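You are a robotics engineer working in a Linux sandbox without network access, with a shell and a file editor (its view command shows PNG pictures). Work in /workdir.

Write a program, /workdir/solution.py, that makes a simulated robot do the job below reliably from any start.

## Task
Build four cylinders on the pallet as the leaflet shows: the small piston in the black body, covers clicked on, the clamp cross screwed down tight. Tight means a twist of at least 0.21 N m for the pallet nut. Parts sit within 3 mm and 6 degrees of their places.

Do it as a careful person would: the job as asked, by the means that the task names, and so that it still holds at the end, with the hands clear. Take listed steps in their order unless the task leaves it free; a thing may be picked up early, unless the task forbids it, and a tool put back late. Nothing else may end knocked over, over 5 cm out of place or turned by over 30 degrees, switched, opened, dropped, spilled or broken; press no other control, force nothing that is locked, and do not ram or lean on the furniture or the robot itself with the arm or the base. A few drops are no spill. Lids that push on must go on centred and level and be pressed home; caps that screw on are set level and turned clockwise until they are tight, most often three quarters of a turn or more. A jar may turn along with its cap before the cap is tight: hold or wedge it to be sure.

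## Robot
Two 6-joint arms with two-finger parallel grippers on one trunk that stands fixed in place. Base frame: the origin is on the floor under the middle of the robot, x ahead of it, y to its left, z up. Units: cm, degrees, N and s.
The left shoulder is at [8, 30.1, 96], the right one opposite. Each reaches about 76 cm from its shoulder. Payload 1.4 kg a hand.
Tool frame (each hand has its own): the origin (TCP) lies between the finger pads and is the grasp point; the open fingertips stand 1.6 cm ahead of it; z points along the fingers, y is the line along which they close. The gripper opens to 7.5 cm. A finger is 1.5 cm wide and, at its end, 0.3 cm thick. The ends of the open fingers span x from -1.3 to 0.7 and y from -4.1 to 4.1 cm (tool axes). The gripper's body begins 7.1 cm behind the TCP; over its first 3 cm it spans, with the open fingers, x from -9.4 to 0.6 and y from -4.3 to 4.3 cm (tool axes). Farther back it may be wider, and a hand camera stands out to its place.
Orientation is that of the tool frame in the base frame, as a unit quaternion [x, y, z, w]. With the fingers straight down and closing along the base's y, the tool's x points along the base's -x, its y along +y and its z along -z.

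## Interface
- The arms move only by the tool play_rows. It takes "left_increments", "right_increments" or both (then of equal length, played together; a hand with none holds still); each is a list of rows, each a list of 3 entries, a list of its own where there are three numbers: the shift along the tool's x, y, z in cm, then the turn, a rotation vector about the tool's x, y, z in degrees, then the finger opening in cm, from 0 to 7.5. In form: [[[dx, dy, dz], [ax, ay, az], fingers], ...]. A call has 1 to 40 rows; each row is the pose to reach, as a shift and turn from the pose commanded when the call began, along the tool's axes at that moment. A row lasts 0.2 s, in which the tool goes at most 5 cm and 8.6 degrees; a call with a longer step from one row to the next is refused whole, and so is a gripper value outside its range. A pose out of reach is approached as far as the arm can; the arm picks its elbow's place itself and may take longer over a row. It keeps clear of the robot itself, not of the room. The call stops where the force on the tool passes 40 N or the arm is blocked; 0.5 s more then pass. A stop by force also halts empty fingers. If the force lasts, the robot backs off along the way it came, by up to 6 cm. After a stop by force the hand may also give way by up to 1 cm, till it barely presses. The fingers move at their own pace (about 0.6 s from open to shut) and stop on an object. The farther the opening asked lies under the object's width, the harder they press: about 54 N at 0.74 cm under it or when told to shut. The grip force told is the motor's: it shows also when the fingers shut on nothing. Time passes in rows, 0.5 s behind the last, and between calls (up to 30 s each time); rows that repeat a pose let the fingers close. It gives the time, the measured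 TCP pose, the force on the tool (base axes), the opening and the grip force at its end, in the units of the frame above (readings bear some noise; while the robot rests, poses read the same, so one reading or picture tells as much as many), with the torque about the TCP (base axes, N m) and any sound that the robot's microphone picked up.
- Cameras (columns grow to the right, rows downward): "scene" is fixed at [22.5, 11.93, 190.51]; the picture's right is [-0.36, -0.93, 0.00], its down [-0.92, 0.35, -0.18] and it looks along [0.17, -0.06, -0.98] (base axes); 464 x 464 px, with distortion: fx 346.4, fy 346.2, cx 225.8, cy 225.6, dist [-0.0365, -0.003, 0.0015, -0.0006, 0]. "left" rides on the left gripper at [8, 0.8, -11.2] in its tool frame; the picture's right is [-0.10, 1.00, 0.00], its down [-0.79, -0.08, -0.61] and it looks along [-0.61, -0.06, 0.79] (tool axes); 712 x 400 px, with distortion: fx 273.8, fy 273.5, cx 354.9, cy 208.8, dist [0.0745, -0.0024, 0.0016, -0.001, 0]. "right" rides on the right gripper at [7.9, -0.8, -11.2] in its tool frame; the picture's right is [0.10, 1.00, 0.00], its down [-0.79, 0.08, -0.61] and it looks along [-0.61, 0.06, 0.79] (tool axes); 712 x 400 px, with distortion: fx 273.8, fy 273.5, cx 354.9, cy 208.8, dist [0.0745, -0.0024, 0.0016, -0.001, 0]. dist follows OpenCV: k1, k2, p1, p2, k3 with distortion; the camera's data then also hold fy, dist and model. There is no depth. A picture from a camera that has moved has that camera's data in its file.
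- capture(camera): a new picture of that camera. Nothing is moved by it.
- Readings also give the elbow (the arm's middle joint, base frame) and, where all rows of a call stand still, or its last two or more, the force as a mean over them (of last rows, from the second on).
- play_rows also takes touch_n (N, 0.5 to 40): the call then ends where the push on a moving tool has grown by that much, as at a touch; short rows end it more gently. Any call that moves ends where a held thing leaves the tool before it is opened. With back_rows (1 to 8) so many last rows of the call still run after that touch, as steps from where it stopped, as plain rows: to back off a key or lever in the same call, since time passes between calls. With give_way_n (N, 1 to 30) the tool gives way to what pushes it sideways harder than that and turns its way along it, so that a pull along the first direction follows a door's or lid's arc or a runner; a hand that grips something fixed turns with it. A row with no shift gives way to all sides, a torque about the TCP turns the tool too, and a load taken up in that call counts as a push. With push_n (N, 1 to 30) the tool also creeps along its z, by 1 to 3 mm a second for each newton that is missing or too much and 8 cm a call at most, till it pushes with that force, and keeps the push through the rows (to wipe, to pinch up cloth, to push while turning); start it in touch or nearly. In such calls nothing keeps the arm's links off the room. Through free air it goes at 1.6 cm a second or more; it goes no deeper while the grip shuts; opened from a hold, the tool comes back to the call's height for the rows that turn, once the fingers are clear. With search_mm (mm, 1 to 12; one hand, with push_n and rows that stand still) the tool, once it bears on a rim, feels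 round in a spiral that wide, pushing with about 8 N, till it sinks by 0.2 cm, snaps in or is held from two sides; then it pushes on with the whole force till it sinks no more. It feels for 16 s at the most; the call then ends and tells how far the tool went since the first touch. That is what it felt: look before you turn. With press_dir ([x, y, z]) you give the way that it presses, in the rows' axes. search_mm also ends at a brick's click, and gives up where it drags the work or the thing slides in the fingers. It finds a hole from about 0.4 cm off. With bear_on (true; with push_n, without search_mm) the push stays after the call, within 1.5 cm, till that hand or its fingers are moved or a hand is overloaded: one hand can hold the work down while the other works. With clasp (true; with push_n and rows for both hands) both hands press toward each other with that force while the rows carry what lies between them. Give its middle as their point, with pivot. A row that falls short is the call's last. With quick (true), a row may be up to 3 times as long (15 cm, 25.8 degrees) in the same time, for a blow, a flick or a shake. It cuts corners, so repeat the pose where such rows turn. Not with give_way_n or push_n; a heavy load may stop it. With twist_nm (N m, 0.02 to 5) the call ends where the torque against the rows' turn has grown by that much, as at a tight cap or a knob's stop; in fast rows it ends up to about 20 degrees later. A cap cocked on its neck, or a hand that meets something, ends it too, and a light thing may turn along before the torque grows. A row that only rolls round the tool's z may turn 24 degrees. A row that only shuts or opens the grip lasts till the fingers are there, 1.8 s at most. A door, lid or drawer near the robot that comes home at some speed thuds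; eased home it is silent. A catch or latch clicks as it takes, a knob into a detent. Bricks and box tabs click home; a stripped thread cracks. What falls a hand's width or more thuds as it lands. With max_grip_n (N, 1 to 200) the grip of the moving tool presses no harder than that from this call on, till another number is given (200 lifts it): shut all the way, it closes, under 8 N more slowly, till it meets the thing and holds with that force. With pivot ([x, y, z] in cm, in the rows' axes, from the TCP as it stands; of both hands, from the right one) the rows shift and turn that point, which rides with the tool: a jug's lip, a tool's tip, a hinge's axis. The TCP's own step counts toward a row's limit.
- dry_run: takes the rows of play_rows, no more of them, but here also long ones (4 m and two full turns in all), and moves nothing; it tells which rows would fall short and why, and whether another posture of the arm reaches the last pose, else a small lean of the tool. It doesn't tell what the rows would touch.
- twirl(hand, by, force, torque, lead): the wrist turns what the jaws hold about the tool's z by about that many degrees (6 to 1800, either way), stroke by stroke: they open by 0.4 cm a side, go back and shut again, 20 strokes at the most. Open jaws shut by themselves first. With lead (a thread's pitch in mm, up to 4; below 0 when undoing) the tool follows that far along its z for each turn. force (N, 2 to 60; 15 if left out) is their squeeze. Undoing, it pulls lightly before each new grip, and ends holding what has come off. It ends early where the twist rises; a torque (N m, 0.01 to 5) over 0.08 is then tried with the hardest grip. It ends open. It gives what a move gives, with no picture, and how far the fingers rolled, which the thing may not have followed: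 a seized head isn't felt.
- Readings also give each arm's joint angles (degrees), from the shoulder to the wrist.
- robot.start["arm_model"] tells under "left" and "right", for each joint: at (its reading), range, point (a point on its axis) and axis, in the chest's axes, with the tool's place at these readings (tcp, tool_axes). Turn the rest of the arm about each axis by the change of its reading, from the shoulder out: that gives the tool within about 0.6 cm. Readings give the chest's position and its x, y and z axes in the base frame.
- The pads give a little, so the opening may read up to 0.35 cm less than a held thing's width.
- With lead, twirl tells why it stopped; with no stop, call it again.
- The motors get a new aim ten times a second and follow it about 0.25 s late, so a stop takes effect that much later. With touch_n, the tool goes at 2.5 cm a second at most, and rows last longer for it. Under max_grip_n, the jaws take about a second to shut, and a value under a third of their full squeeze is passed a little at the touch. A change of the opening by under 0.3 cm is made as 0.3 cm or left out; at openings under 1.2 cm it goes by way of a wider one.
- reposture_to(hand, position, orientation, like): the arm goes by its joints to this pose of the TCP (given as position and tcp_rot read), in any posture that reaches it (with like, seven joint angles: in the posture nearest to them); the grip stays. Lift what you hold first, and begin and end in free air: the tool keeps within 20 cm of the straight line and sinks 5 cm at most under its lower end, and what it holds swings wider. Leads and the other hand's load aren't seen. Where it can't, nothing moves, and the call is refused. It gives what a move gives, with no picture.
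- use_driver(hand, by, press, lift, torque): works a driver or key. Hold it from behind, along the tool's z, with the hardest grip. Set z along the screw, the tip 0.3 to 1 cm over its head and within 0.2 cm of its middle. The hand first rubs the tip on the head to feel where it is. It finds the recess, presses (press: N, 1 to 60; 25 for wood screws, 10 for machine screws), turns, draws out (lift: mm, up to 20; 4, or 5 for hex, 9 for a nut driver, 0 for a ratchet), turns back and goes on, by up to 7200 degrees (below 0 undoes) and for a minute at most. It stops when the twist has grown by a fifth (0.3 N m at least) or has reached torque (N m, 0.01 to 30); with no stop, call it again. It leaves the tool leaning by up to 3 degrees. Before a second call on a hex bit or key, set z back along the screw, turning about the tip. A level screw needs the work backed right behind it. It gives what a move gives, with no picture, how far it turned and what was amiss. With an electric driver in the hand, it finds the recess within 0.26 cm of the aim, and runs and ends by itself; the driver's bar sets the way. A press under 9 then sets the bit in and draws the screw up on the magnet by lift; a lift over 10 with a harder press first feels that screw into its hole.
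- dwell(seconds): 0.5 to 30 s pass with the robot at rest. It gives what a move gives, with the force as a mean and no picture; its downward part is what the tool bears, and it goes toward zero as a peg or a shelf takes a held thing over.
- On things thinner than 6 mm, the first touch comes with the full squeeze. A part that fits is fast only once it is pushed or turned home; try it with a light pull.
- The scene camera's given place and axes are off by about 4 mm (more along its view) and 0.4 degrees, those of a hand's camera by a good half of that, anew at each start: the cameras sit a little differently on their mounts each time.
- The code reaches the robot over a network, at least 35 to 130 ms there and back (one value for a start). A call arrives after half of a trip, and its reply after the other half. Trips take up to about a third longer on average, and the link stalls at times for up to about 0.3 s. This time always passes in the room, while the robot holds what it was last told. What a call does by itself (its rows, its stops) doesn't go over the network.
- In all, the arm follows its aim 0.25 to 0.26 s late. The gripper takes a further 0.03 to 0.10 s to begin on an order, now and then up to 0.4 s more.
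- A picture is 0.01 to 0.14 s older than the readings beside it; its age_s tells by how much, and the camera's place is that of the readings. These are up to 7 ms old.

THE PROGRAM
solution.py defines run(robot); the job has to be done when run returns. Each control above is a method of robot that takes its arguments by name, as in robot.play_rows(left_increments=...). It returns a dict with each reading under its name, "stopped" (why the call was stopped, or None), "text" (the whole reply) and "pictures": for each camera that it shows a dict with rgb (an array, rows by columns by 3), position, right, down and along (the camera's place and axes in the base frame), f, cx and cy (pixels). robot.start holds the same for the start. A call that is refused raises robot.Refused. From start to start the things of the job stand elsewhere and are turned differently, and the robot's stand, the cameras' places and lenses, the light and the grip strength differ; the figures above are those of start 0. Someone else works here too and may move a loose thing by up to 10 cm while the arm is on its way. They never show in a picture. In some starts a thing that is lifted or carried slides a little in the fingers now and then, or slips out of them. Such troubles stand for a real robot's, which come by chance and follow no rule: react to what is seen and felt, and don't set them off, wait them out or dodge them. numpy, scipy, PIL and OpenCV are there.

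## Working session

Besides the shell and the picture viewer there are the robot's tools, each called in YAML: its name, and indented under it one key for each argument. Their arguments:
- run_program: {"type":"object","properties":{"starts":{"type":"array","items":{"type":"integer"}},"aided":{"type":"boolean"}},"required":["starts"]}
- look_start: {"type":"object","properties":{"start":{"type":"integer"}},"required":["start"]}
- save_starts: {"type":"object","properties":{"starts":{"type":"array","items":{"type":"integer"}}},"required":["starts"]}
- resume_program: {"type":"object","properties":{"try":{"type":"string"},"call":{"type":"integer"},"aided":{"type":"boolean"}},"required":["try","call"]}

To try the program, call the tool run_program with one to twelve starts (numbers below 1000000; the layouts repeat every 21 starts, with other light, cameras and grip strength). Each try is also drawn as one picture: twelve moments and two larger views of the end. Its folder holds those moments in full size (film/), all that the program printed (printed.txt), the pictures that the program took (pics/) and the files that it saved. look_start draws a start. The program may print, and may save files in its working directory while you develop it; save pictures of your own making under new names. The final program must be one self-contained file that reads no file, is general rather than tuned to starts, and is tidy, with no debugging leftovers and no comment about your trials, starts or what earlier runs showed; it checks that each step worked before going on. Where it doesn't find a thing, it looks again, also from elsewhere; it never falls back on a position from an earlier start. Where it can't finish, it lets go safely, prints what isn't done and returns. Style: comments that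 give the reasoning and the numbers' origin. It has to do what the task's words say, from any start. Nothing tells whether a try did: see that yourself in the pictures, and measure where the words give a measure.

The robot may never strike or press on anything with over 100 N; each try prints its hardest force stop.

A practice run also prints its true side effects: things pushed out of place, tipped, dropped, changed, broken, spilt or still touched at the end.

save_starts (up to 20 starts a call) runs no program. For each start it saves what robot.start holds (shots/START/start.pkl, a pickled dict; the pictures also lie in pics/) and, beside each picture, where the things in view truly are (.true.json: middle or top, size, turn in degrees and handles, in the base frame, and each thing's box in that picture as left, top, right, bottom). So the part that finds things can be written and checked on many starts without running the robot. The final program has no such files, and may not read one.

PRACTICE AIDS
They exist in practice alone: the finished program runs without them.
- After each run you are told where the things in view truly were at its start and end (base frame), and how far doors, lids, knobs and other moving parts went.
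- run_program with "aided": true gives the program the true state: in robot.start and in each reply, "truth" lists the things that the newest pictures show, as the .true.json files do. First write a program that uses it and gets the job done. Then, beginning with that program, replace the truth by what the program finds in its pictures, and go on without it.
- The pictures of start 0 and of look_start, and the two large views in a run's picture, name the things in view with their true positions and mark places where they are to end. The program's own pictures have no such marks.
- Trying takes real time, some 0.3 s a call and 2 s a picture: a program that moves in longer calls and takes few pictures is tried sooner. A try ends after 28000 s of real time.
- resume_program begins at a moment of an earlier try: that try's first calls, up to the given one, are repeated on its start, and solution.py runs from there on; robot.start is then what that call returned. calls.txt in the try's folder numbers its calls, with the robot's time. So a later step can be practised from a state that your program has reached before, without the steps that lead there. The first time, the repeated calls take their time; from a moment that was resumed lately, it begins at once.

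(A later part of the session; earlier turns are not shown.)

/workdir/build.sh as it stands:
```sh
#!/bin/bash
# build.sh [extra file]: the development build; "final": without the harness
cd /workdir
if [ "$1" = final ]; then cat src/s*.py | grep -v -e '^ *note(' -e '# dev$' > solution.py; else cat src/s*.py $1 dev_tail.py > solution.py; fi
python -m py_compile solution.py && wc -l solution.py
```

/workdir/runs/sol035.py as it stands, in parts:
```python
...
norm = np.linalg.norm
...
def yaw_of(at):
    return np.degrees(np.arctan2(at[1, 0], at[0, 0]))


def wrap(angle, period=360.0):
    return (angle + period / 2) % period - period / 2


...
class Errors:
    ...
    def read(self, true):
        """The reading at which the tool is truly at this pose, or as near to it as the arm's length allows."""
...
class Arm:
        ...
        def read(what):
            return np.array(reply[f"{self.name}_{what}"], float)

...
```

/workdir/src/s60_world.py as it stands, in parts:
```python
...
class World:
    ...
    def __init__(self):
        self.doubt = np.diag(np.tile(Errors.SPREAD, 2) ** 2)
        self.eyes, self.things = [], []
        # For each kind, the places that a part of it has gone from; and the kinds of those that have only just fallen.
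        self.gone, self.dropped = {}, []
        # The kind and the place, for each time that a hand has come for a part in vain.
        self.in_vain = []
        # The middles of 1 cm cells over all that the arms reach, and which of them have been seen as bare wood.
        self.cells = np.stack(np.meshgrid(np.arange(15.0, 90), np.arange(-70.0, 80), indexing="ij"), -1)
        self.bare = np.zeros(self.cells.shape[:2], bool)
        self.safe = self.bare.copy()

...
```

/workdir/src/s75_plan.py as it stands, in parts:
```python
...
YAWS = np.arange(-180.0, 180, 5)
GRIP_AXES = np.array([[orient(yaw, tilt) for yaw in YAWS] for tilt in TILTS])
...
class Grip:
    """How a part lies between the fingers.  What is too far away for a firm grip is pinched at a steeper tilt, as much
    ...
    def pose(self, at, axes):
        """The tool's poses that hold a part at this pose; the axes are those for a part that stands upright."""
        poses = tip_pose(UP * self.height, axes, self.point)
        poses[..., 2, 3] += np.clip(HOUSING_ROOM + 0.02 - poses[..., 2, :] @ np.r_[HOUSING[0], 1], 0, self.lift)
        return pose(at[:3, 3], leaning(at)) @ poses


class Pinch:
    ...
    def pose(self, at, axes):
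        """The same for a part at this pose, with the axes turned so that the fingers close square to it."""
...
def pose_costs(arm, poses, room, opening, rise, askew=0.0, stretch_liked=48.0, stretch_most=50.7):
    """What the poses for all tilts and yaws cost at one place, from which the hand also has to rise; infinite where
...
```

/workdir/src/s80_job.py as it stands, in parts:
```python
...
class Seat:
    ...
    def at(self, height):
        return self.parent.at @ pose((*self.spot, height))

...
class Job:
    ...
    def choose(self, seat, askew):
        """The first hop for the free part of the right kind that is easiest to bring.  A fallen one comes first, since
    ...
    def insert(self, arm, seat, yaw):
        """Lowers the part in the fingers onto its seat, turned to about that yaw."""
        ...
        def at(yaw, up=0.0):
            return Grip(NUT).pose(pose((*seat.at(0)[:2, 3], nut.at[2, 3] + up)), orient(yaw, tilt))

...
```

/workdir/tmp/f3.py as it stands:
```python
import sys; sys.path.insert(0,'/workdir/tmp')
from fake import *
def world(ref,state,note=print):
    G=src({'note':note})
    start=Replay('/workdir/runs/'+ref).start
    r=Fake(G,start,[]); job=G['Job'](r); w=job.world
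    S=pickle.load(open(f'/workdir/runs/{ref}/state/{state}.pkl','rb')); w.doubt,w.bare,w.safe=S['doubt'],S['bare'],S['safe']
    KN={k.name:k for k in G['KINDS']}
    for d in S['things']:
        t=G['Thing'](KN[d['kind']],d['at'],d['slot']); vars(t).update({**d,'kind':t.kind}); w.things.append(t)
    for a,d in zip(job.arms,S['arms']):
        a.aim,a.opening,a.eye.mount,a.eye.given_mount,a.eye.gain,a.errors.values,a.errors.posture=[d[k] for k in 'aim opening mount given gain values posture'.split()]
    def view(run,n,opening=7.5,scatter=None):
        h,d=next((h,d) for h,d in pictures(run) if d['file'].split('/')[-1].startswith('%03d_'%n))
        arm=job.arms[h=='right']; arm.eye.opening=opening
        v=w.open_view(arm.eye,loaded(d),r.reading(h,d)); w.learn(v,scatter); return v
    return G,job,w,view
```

View /workdir/tmp/a.png

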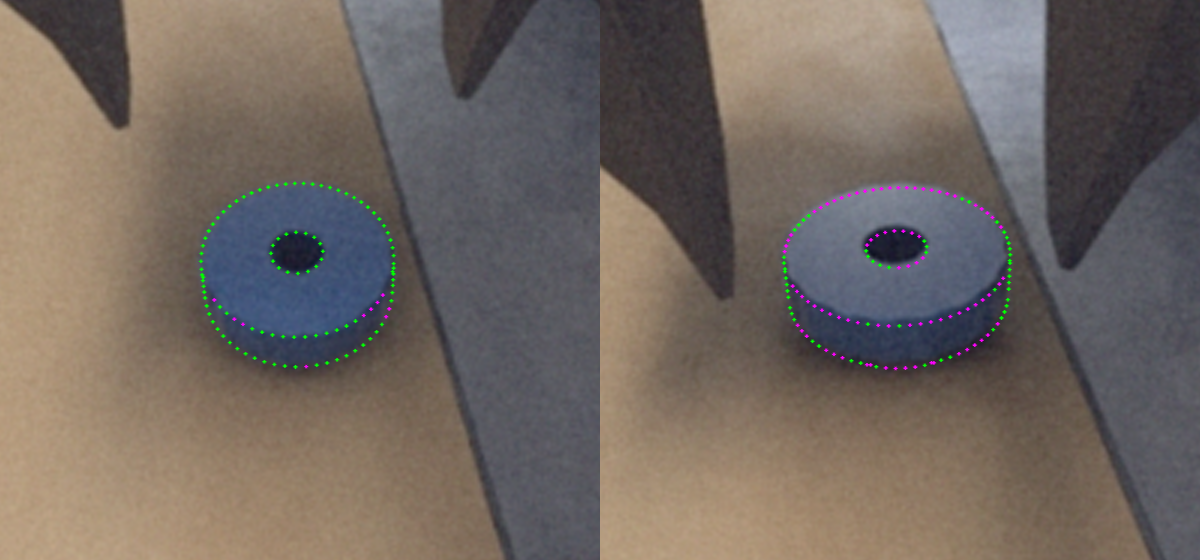

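```bash
cd /workdir && cat src/s75_plan.py
```

```text
# ---------------------------------------------------------------- planning the grips
# Straight down, the arms reach only 49 cm, so most grips are tilted.  A part stays upright only if it is put down
# with the tilt that it was taken with.  Where no tilt suits both ends, it is put down in between and taken anew.

TILTS = np.r_[np.arange(0.0, 50, 5), np.arange(50, 69, 2)]
YAWS = np.arange(-180.0, 180, 5)
GRIP_AXES = np.array([[orient(yaw, tilt) for yaw in YAWS] for tilt in TILTS])
# To stand a fallen part up, the fingers may point back as well; beyond 50 degrees the gripper's body meets the bench.
SWINGS = np.arange(-50.0, 66, 5)
SWING_AXES = np.array([[orient(yaw, tilt) for yaw in YAWS] for tilt in SWINGS])
# One more putting down and taking up costs as much as a grip with no room to spare.
HOP_COST = 6.0
# How much wider than a part the fingers stand when they come down on it, let it go, and swing back round the nut.
TAKE_GAP, LEAVE_GAP, SWING_GAP = 1.8, 1.0, 2.2
# A part comes to rest this far over its seat before it is lined up.
HOVER = 1.9


def tip_pose(place, axes, over=FINGER_CORNER):
    """The tool's poses, for the given axes, that have the lowest finger corner as high as place and a point over it."""
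    out = np.zeros(axes.shape[:-2] + (4, 4))
    out[..., :3, :3], out[..., 3, 3] = axes, 1
    out[..., :2, 3] = place[:2] - (axes @ over)[..., :2]
    out[..., 2, 3] = place[2] - (axes @ FINGER_CORNER)[..., 2]
    return out


class Grip:
    """How a part lies between the fingers.  What is too far away for a firm grip is pinched at a steeper tilt, as much
    higher up as the camera needs to clear the bench.  The straight arm (51.5 cm) may then fall short by what the
    fingertips still catch, and by the 0.4 cm to which its reach is known.
    Friction lets it come no nearer its aim than 0.25 cm."""

    def __init__(self, kind, far=False):
        self.height, self.point = kind.finger_heights[0], PAD + UP * 0.35 * far
        self.lift = (kind.finger_heights[1] - self.height) * far
        self.opening = kind.width + TAKE_GAP
        self.stretch, self.slack = (52.45 + 0.15 * kind.width, 0.25) if far else (50.7, 0.1)

    def pose(self, at, axes):
        """The tool's poses that hold a part at this pose; the axes are those for a part that stands upright."""
        poses = tip_pose(UP * self.height, axes, self.point)
        poses[..., 2, 3] += np.clip(HOUSING_ROOM + 0.02 - poses[..., 2, :] @ np.r_[HOUSING[0], 1], 0, self.lift)
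        return pose(at[:3, 3], leaning(at)) @ poses


class Pinch:
    """A grip from above on a round part that lies anyhow.  The fingertips go no more than depth under its axis."""

    def __init__(self, kind, gap, depth, lower):
        self.kind, self.opening, self.depth, self.slack = kind, kind.width + gap, depth, 0.1
        self.height = min(np.mean(kind.finger_heights) - 0.35, 3.0) - lower
        self.waist = UP * (self.height + 0.7)

    @staticmethod
    def over(place, floor, axes):
        """The tool's poses that have the pads' middle at the place, or as near to it as the floor allows."""
        out = tip_pose(place, axes, PAD)
        tips = np.minimum(axes @ FINGER_CORNER, axes @ FAR_CORNER)[..., 2]
        out[..., 2, 3] = np.maximum(place[2] - (axes @ PAD)[..., 2], floor + 0.15 - tips)
        return out

    def pose(self, at, axes):
        """The same for a part at this pose, with the axes turned so that the fingers close square to it."""
        y = unit(axes[..., 1] - (axes[..., 1] @ at[:3, 2])[..., None] * at[:3, 2])
        x = unit(np.cross(y, axes[..., 2]))
        place = carry(at, self.waist)
        floor = max(self.kind.lowest(at), TABLE_Z, place[2] - self.depth - 0.15)
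        return self.over(place, floor, np.stack([x, y, np.cross(x, y)], -1))


class Hop:
    """One carrying of a part: the arm, its grip, the tool's axes at the start, and the part's pose at the end."""

    def __init__(self, cost, thing, arm, grip, axes, goal, last):
        self.cost, self.thing, self.arm, self.grip = cost, thing, arm, grip
        self.axes, self.goal, self.last = axes, goal, last


def cheapest(hops):
    return min((hop for hop in hops if hop and np.isfinite(hop.cost)), key=lambda hop: hop.cost, default=None)


def pose_costs(arm, poses, room, opening, rise, askew=0.0, stretch_liked=48.0, stretch_most=50.7):
    """What the poses for all tilts and yaws cost at one place, from which the hand also has to rise; infinite where
    they can't be taken.  The yaw liked best is askew from the arm's own bearing."""
    stretch, spare = arm.strain(poses)
    above = arm.strain(poses + pose(UP * rise) - np.eye(4))[0]
    can = (stretch < stretch_most) & (above < stretch_most + 0.5) & (spare > 4)
    gap = np.zeros(can.shape)
    gap[can] = room.clearance(poses[can], hand_points(opening))
    out = poses[0, :, :3, 3].mean(0) - root_of(arm.side)
    off = wrap(YAWS - np.degrees(np.arctan2(out[1], out[0])) - askew)
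    tilt = np.degrees(np.arctan2(-poses[..., 2, 0], -poses[..., 2, 2]))
    cost = (((tilt - 22) / 25) ** 2 + (off / 70) ** 2 + (np.maximum(stretch - stretch_liked, 0) / 2) ** 2
            + (np.maximum(1.5 - gap, 0) / 0.5) ** 2 + (np.maximum(14 - spare, 0) / 10) ** 2)
    return np.where(can & (gap > 0.3), cost, np.inf)


def join(take, leave):
    """For each turn of the part (in steps of YAWS from 0): the best pair of grips' cost, tilt and first yaw."""
    count = len(YAWS)
    later = (np.arange(count)[:, None] + np.arange(count)) % count
    both = (take[:, None, :] + leave[:, later]).transpose(1, 0, 2).reshape(count, -1)
    return both.min(1), *np.unravel_index(both.argmin(1), take.shape)


def free_turns(kind, needed):
    """For each turn as in join: nothing where it is the needed one, and else an infinite cost."""
    if not kind.period:
        return np.zeros(len(YAWS))
    return np.where(abs(wrap(YAWS + 180 - needed, kind.period)) <= 2.5, 0, np.inf)


class Planner:
    def __init__(self, world, arms):
        self.world, self.arms = world, arms

    def room(self, without=(), axis=None):
        """The room between the standing things.  What stands on the given axis belongs between the fingers."""
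        columns = np.concatenate([columns_of(t) for t in self.world.standing() if t not in without])
        return Room(columns if axis is None else columns[norm(columns[:, :2] - axis[:2], axis=1) > 0.4])

    def room_round(self, thing, without=()):
        """The room for the hand that takes the thing."""
        own = columns_of(thing)
        own = own[np.resize(norm(thing.kind.columns[:, :2], axis=1) > 0.4, len(own))]
        others = [columns_of(t) for t in self.world.standing() if t is not thing and t not in without]
        return Room(np.concatenate([own] + others))

    def final_room(self):
        """The room beside the finished work."""
        base = self.world.all_of(BASE)[0]
        stacks = carry(base.at, [(x, y, 6.8) for (x, y), _ in NESTS])
        pallet = Thing(PALLET, moved(base.at, UP * BASE_TOP), None)
        return Room(np.r_[columns_of(base), columns_of(pallet), np.c_[stacks, [2.0] * 4]])

    def costs(self, kind, at, room, gap=TAKE_GAP, rise=4.5, askew=0, far=False):
        """For each arm, what its grips on a part at this pose cost."""
        grip = Grip(kind, far)
        poses = grip.pose(at, GRIP_AXES)
        return {arm: pose_costs(arm, poses, room, kind.width + gap, rise, askew, stretch_most=grip.stretch)
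                for arm in self.arms}

    def least_cost(self, kind, at, room, far=False):
        return min(costs.min() for costs in self.costs(kind, at, room, far=far).values())

    def spots(self, thing, room, liked, apart=5.0, count=6):
        """A few free places on the bench near the liked one, each with the cost of the turns (as in join): infinite
        where the thing doesn't fit."""
        world, kind = self.world, thing.kind
        # What the thing covers now is bench too.
        covered = [norm(world.cells - c[:2], axis=-1) < c[3] + 2.0 for c in columns_of(thing)]
        bare = cv2.morphologyEx((world.bare | np.any(covered, 0)).astype(np.uint8), cv2.MORPH_CLOSE, np.ones((3, 3)))
        inside = cv2.distanceTransform(np.pad(bare, 1), cv2.DIST_L2, 5)[1:-1, 1:-1]
        places = world.cells[world.safe & (inside > (6.5 if kind is PALLET else kind.radius + 1.5))]
        points = load_points(kind, np.eye(4)) * [1, 1, 0, 0] + [0, 0, 0.05, 0]
        yaws = yaw_of(thing.at) + YAWS + 180 if kind.period else np.zeros(1)
        places = places[np.argsort(norm(places - liked, axis=1))]
        found = []
        while len(places) and len(found) < count:
            poses = np.array([upright(*places[0], TABLE_Z, yaw) for yaw in yaws])
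            cells = np.rint(np.array([carry(at, points[:, :3])[:, :2] for at in poses]) - world.cells[0, 0]).astype(int)
            cells = cells.clip(0, np.array(bare.shape) - 1)
            # That leaves room for the open fingers, and for the centimetre by which a long move may miss.
            fits = room.clearance(poses, points) > 2.2
            fits &= bare[cells[..., 0], cells[..., 1]].all(1)
            if fits.any():
                found.append((pose(poses[0, :3, 3]), np.where(np.broadcast_to(fits, YAWS.shape), 0, np.inf)))
            places = places[norm(places - places[0], axis=1) > (apart if fits.any() else 1.5)]
        return found

    def hop(self, thing, takes, leaves, rest, goal, last=False, far=False):
        """The cheapest hop to the goal's place, where rest is the cost from each turn on."""
        hops, grip = [], Grip(thing.kind, far)
        for arm in self.arms:
            cost, tilt, yaw = join(takes[arm], leaves[arm])
            k = (cost + rest).argmin()
            end = upright(*goal[:3, 3], yaw_of(leaning(thing.at).T @ thing.at[:3, :3]) + YAWS[k] + 180)
            hops.append(Hop((cost + rest)[k], thing, arm, grip, GRIP_AXES[tilt[k], yaw[k]], end, last))
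        return cheapest(hops)

    def plan(self, thing, goal, rise, relay, askew):
        """The first hop of the cheapest way to bring the thing to its goal pose, or None."""
        kind, count = thing.kind, len(YAWS)
        right_turn = free_turns(kind, yaw_of(goal) - yaw_of(thing.at))
        takes = self.costs(kind, thing.at, self.room_round(thing), askew=askew)
        leaves = self.costs(kind, goal, self.room([thing], goal[:3, 3]), LEAVE_GAP, rise, askew)
        hops = [self.hop(thing, takes, leaves, right_turn, goal, True)]
        if relay and not (hops[0] and hops[0].cost < HOP_COST + 2):
            room = self.room([thing])
            # The nearer the middle between the arms, the more grips there are; the pallet mostly needs room to turn.
            spots = self.spots(thing, room, [44.0, 30.0] if kind is PALLET else [38.0, np.clip(thing.at[1, 3], -8, 8)])
            grips = [self.costs(kind, at, room, askew=askew) for at, _ in spots]
            later = (np.arange(count)[:, None] + np.arange(count)) % count

            def onward(a, b, rest):
                """The cost from each turn at a, by one more hop to b, where rest is the cost from each turn on."""
                return HOP_COST + (np.min([join(a[arm], b[arm])[0] for arm in self.arms], 0) + rest[later]).min(1)

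            rests = [fits + onward(a, leaves, right_turn) for a, (_, fits) in zip(grips, spots)]
            for _ in range(2 if kind.period else 1):
                rests = [fits + np.min([rest] + [onward(a, b, r) for b, r in zip(grips, rests)], 0)
                         for a, (_, fits), rest in zip(grips, spots, rests)]
            hops += [self.hop(thing, takes, grip, rest, at) for (at, _), grip, rest in zip(spots, grips, rests)]
        return cheapest(hops)

    def straighten(self, thing, goal):
        """The hop that sets a leaning part upright where it is, without turning it, or None."""
        leaves = self.costs(thing.kind, goal, self.room([thing], goal[:3, 3]), LEAVE_GAP)
        takes = self.costs(thing.kind, thing.at, self.room_round(thing))
        return self.hop(thing, takes, leaves, np.where(YAWS == -180, 0, np.inf), goal, True)

    def aside(self, thing, keep_off=None):
        """A hop, by whatever grip, to a place on the bench from which the thing can be taken at any time, or None.
        With keep_off, that place is out of the way of a hand that takes this other thing."""
        kind, here, room, final = thing.kind, self.room_round(thing), self.room([thing]), self.final_room()
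        root = min((root_of(arm.side)[:2] for arm in self.arms), key=lambda root: norm(thing.at[:2, 3] - root))
        out = thing.at[:2, 3] - root
        spots = [(at, fits + self.least_cost(kind, at, final))
                 for at, fits in self.spots(thing, room, root + unit(out) * min(norm(out), 54), 4.0, 16)
                 if norm((at - thing.at)[:2, 3]) > 3 and (not keep_off or norm((at - keep_off.at)[:2, 3]) > 20)]
        for far in (False, True):
            takes = self.costs(kind, thing.at, here, far=far)
            if any(np.isfinite(costs).any() for costs in takes.values()):
                hop = cheapest(self.hop(thing, takes, self.costs(kind, at, room, far=far), rest, at, far=far)
                               for at, rest in spots)
                if hop:
                    return hop
        return None

    def make_way(self, thing):
        """A hop that brings the thing nearer, or else one that takes a loose part out of the way to it."""
        hop = self.aside(thing)
        near = sorted((t for t in self.world.standing() if not t.placed and 0 < norm((t.at - thing.at)[:2, 3]) < 20),
                      key=lambda t: -norm((t.at - thing.at)[:2, 3]))
        for far in () if hop else (False, True):
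            def reached(without):
                return np.isfinite(self.least_cost(thing.kind, thing.at, self.room_round(thing, without), far))

            if reached(near):
                for other in list(near):
                    near = near if not reached(set(near) - {other}) else [t for t in near if t is not other]
                return cheapest(self.aside(other, thing) for other in near)
        return hop

    def stand_up(self, thing):
        """A hop toward standing a fallen round part up.  Where it lies close by something, the fingers open less, go
        less deep, or take a piston's rod nearer the head."""
        lowers = (0, 1.0, 1.8) if thing.kind in PISTONS else (0,)
        hops = (cheapest(self.turn_over(thing, Pinch(thing.kind, gap, depth, lower)) for lower in lowers)
                for gap, depth in ((TAKE_GAP, 2.0), (TAKE_GAP / 3, 2.0), (TAKE_GAP / 3, 0.3)))
        return next(filter(None, hops), None)

    def turn_over(self, thing, grip):
        """The hop that swings the hand about the line on which its fingers close, till the part stands.  Where no swing
        is long enough, the part is laid on its side nearer the robot, for the next one."""
        kind, axis = thing.kind, thing.at[:3, 2]
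        here, room, opening = self.room_round(thing), self.room([thing]), grip.opening
        poses = grip.pose(thing.at, SWING_AXES)
        # The fingers have to close across the part's axis, and not on a wider piece of it.
        shut = hand_points(kind.width + 0.3) * [1, 1, 1, 0] + [0, 0, 0, 1]
        x, y, z, _ = np.einsum("tyij,pj->ityp", inv(thing.at) @ poses, shut)
        met = np.any([(np.hypot(x, y) < r + 0.1) & (-0.2 < z) & (z < top + 0.2) for _, _, r, top in kind.columns],
                     (0, -1))
        square = (abs(SWING_AXES[..., 1] @ axis) < 0.045) & ~met
        # The lean that is left, for each first tilt, first yaw and last tilt.
        ahead = np.degrees(np.arctan2(np.c_[np.cos(np.radians(YAWS)), np.sin(np.radians(YAWS))] @ axis[:2], axis[2]))
        left = abs(wrap(ahead[:, None] + SWINGS[:, None, None] - SWINGS))
        on_side = pose(axes=turn([0, 95, 0]))
        endings = ((grip.waist[2], np.where(left <= kind.rights, 8 * (left / kind.rights) ** 2, np.inf)),
                   (-kind.lowest(on_side @ pose(-grip.waist)), np.where(abs(left - 95) <= 8, 5 * HOP_COST, np.inf)))
        hops = []
        for arm in self.arms:
            takes = np.where(square, pose_costs(arm, poses, here, opening, 4.5), np.inf)
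            for spot, _ in self.spots(thing, room, [37.0, 22.0 * arm.side], 7.0, 4) if np.isfinite(takes).any() else ():
                for height, rest in endings:
                    ends = Pinch.over(spot[:3, 3] + UP * height, TABLE_Z, SWING_AXES)
                    leaves = pose_costs(arm, ends, room, opening, 4.5)
                    cost = takes[..., None] + leaves.min(1) + rest
                    tilt, yaw, last = np.unravel_index(cost.argmin(), cost.shape)
                    end = ends[last, leaves[last].argmin()]
                    goal = end @ inv(poses[tilt, yaw]) @ thing.at
                    low = min(kind.lowest(goal), carry(end, [FINGER_CORNER, FAR_CORNER])[:, 2].min() - 0.1)
                    goal = moved(goal, UP * (TABLE_Z - low))
                    hops.append(Hop(cost.min(), thing, arm, grip, SWING_AXES[tilt, yaw], goal, False))
        return cheapest(hops)

    def press_posture(self, place, opening, liked):
        """The arm and the tool's axes for pressing down at a place, or None.  The soft wrist gives way least where it
        stands over the fingertips, as it does at a tilt of 12 degrees."""
        poses, room = tip_pose(place, GRIP_AXES), self.room(axis=place)
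        costs = np.array([pose_costs(arm, poses, room, opening, HOVER) + (arm is not liked) for arm in self.arms])
        costs += ((TILTS[:, None] - 12) / 8) ** 2
        which, tilt, yaw = np.unravel_index(costs.argmin(), costs.shape)
        return (self.arms[which], GRIP_AXES[tilt, yaw]) if np.isfinite(costs.min()) else None

    def view_posture(self, place, askew, liked):
        """The arm and the tool's pose that have a place 7 cm ahead of the open fingertips, or None."""
        poses, room = tip_pose(place + UP * 6.5, GRIP_AXES, UP * 8.5), self.room()
        costs = np.array([pose_costs(arm, poses, room, 7.5, 0, askew) + 2 * (arm is not liked) for arm in self.arms])
        which, tilt, yaw = np.unravel_index(costs.argmin(), costs.shape)
        return (self.arms[which], poses[tilt, yaw]) if np.isfinite(costs.min()) else None

    def strokes(self, place):
        """The arm, the tilt and the last and first yaw of the strokes that turn the nut: up to 120 degrees long, and
        well short of the arm's full stretch, where a small turn of the hand makes the elbow swing."""
        poses, room, options = Grip(NUT).pose(pose(place), GRIP_AXES), self.room(axis=place), []
        for arm in self.arms:
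            costs = pose_costs(arm, poses, room, NUT.width + SWING_GAP, 3.0, 0, 46.5)
            for count in (25, 21, 17, 13, 9, 5):
                worst = np.lib.stride_tricks.sliding_window_view(costs, count, axis=1).max(-1)
                row, column = np.unravel_index(worst.argmin(), worst.shape)
                options.append((worst.min() + 50 / count, arm, TILTS[row], YAWS[column], YAWS[column + count - 1]))
        cost, *best = min(options, key=lambda option: option[0])
        if not np.isfinite(cost):
            raise Hopeless("there is no room to turn the nut")
        return best
```

```bash
cd /workdir && cp -r src old/src_ctx16 && grep -n -A8 "^def yaw_of\|^def orient\|^def wrap" src/*.py | cut -c1-170 && grep -n "in_vain" src/*.py
```

```text
src/s10_geom.py:45:def yaw_of(at):
src/s10_geom.py-46-    return np.degrees(np.arctan2(at[1, 0], at[0, 0]))
src/s10_geom.py-47-
src/s10_geom.py-48-
src/s10_geom.py:49:def wrap(angle, period=360.0):
src/s10_geom.py-50-    return (angle + period / 2) % period - period / 2
src/s10_geom.py-51-
src/s10_geom.py-52-
src/s10_geom.py-53-def unit(v):
src/s10_geom.py-54-    return v / np.maximum(norm(v, axis=-1, keepdims=True), 1e-12)
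src/s10_geom.py-55-
src/s10_geom.py-56-
src/s10_geom.py-57-def lean_of(at):
--
src/s50_kin.py:15:def orient(yaw, tilt):
src/s50_kin.py-16-    """Tool axes with the fingers closing on a level line, tipped up from straight down by tilt, toward yaw."""
src/s50_kin.py-17-    return turn([0, 0, yaw]) @ turn([0, -tilt, 0]) @ np.diag([-1.0, 1.0, -1.0])
src/s50_kin.py-18-
src/s50_kin.py-19-
src/s50_kin.py-20-def joint_frames(side, q):
src/s50_kin.py-21-    """The frame behind each joint; the joints turn about their z, y, y, y, x and z."""
src/s50_kin.py-22-    links = (pose(root_of(side), turn([0, 0, -side * q[0]])),
src/s50_kin.py-23-             pose((SHOULDER_OUT, 0, 0), turn([0, q[1], 0])),
src/s60_world.py:83:        self.in_vain = []
src/s60_world.py:153:        places = [place for other, place in self.in_vain if other is kind]
src/s80_job.py:610:                self.world.in_vain.append((hop.thing.kind, hop.thing.at[:2, 3]))
```

```bash
cd /workdir && python - <<'E'
import re
def sub(f,a,b):
    s=open(f).read(); assert s.count(a)==1,(f,a); open(f,'w').write(s.replace(a,b))
sub('src/s60_world.py',"# The kind and the place, for each time that a hand has come for a part in vain.","# The kind, the place and the hand's yaw, for each time that a hand has come for a part in vain.")
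sub('src/s60_world.py',"places = [place for other, place in self.in_vain if other is kind]","places = [place for other, place, _ in self.in_vain if other is kind]")
sub('src/s80_job.py',"self.world.in_vain.append((hop.thing.kind, hop.thing.at[:2, 3]))","self.world.in_vain.append((hop.thing.kind, hop.thing.at[:2, 3], yaw_of(hop.axes) + 180))")
sub('src/s75_plan.py','''        """For each arm, what its grips on a part at this pose cost."""
        grip = Grip(kind, far)
        poses = grip.pose(at, GRIP_AXES)
        return {arm: pose_costs(arm, poses, room, kind.width + gap, rise, askew, stretch_most=grip.stretch)
                for arm in self.arms}
''','''        """For each arm, what its grips on a part at this pose cost.
        Glare can hide a part from one side, so the yaws with which a hand has come there in vain cost more."""
        grip = Grip(kind, far)
        poses = grip.pose(at, GRIP_AXES)
        again = sum(np.maximum(1.5 - abs(wrap(YAWS - yaw)) / 25, 0)
                    for other, place, yaw in self.world.in_vain if other is kind and norm(place - at[:2, 3]) < 2)
        return {arm: pose_costs(arm, poses, room, kind.width + gap, rise, askew, stretch_most=grip.stretch) + again
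                for arm in self.arms}
''')
E
cat > tmp/g7.py <<'E'
import sys; sys.path.insert(0,'/workdir/tmp')
from f3 import *
G,job,w,view=world('035_start2145','484',lambda *a:None)
K=G['COVER']
body=min((t for t in w.things if t.kind in G['BODIES'].values()),key=lambda t:np.linalg.norm(t.at[:2,3]-(43.56,5.22)))
seat=G['Seat'](K,body,(0,0),G['BODY_TOP']-G['PLUG'],G['BORE_FLOOR']+G['LARGE_PISTON'].height,G['BODY_TOP']-0.15)
for i in range(12):
    hop=job.choose(seat,0)
    print(hop.arm.name,'%.1f'%hop.cost,'tilt %.0f'%(180-G['lean_of'](hop.axes)),'yaw %.0f'%(G['yaw_of'](hop.axes)%360-180),hop.last,hop.goal[:2,3])
    w.in_vain.append((K,hop.thing.at[:2,3],G['yaw_of'](hop.axes)+180))
E
python tmp/g7.py
```

```text
left 1.6 tilt 0 yaw -55 True [43.56  5.22]
left 2.1 tilt 40 yaw -130 True [43.56  5.22]
right 2.2 tilt 40 yaw 130 True [43.56  5.22]
left 2.3 tilt 20 yaw -90 True [43.56  5.22]
right 2.5 tilt 25 yaw 90 True [43.56  5.22]
left 2.9 tilt 0 yaw -50 True [43.56  5.22]
left 3.4 tilt 40 yaw -145 True [43.56  5.22]
right 3.5 tilt 40 yaw 145 True [43.56  5.22]
left 3.8 tilt 20 yaw -90 True [43.56  5.22]
right 4.0 tilt 25 yaw 90 True [43.56  5.22]
left 4.0 tilt 0 yaw 50 True [43.56  5.22]
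left 4.4 tilt 0 yaw -50 True [43.56  5.22]
```

```bash
cd /workdir && ./build.sh && cp solution.py runs/sol036.py && cat tmp/scan.sh
```

```text
2906 solution.py
#!/bin/bash
for r in /workdir/runs/$1_*; do echo "$(basename $r) hops $(grep -c ' HOP ' $r/log.txt) taken $(grep -c ' taken ' $r/log.txt) wiggles $(grep -c ' wiggle ' $r/log.txt) presses $(grep -c ' PRESS ' $r/log.txt) $(grep -E 'counts \[\(' $r/log.txt | cut -d' ' -f3-)"; grep -E 'FAILURE|STANCE|NOT SEEN|FALLEN |RECOVER|TROUBLE|THREAD|stopped' $r/log.txt | sed -E 's/ +/ /g; s/([0-9]\.[0-9]{2})[0-9]+/\1/g' | cut -c1-110 | sed 's/^/     /'; done
```

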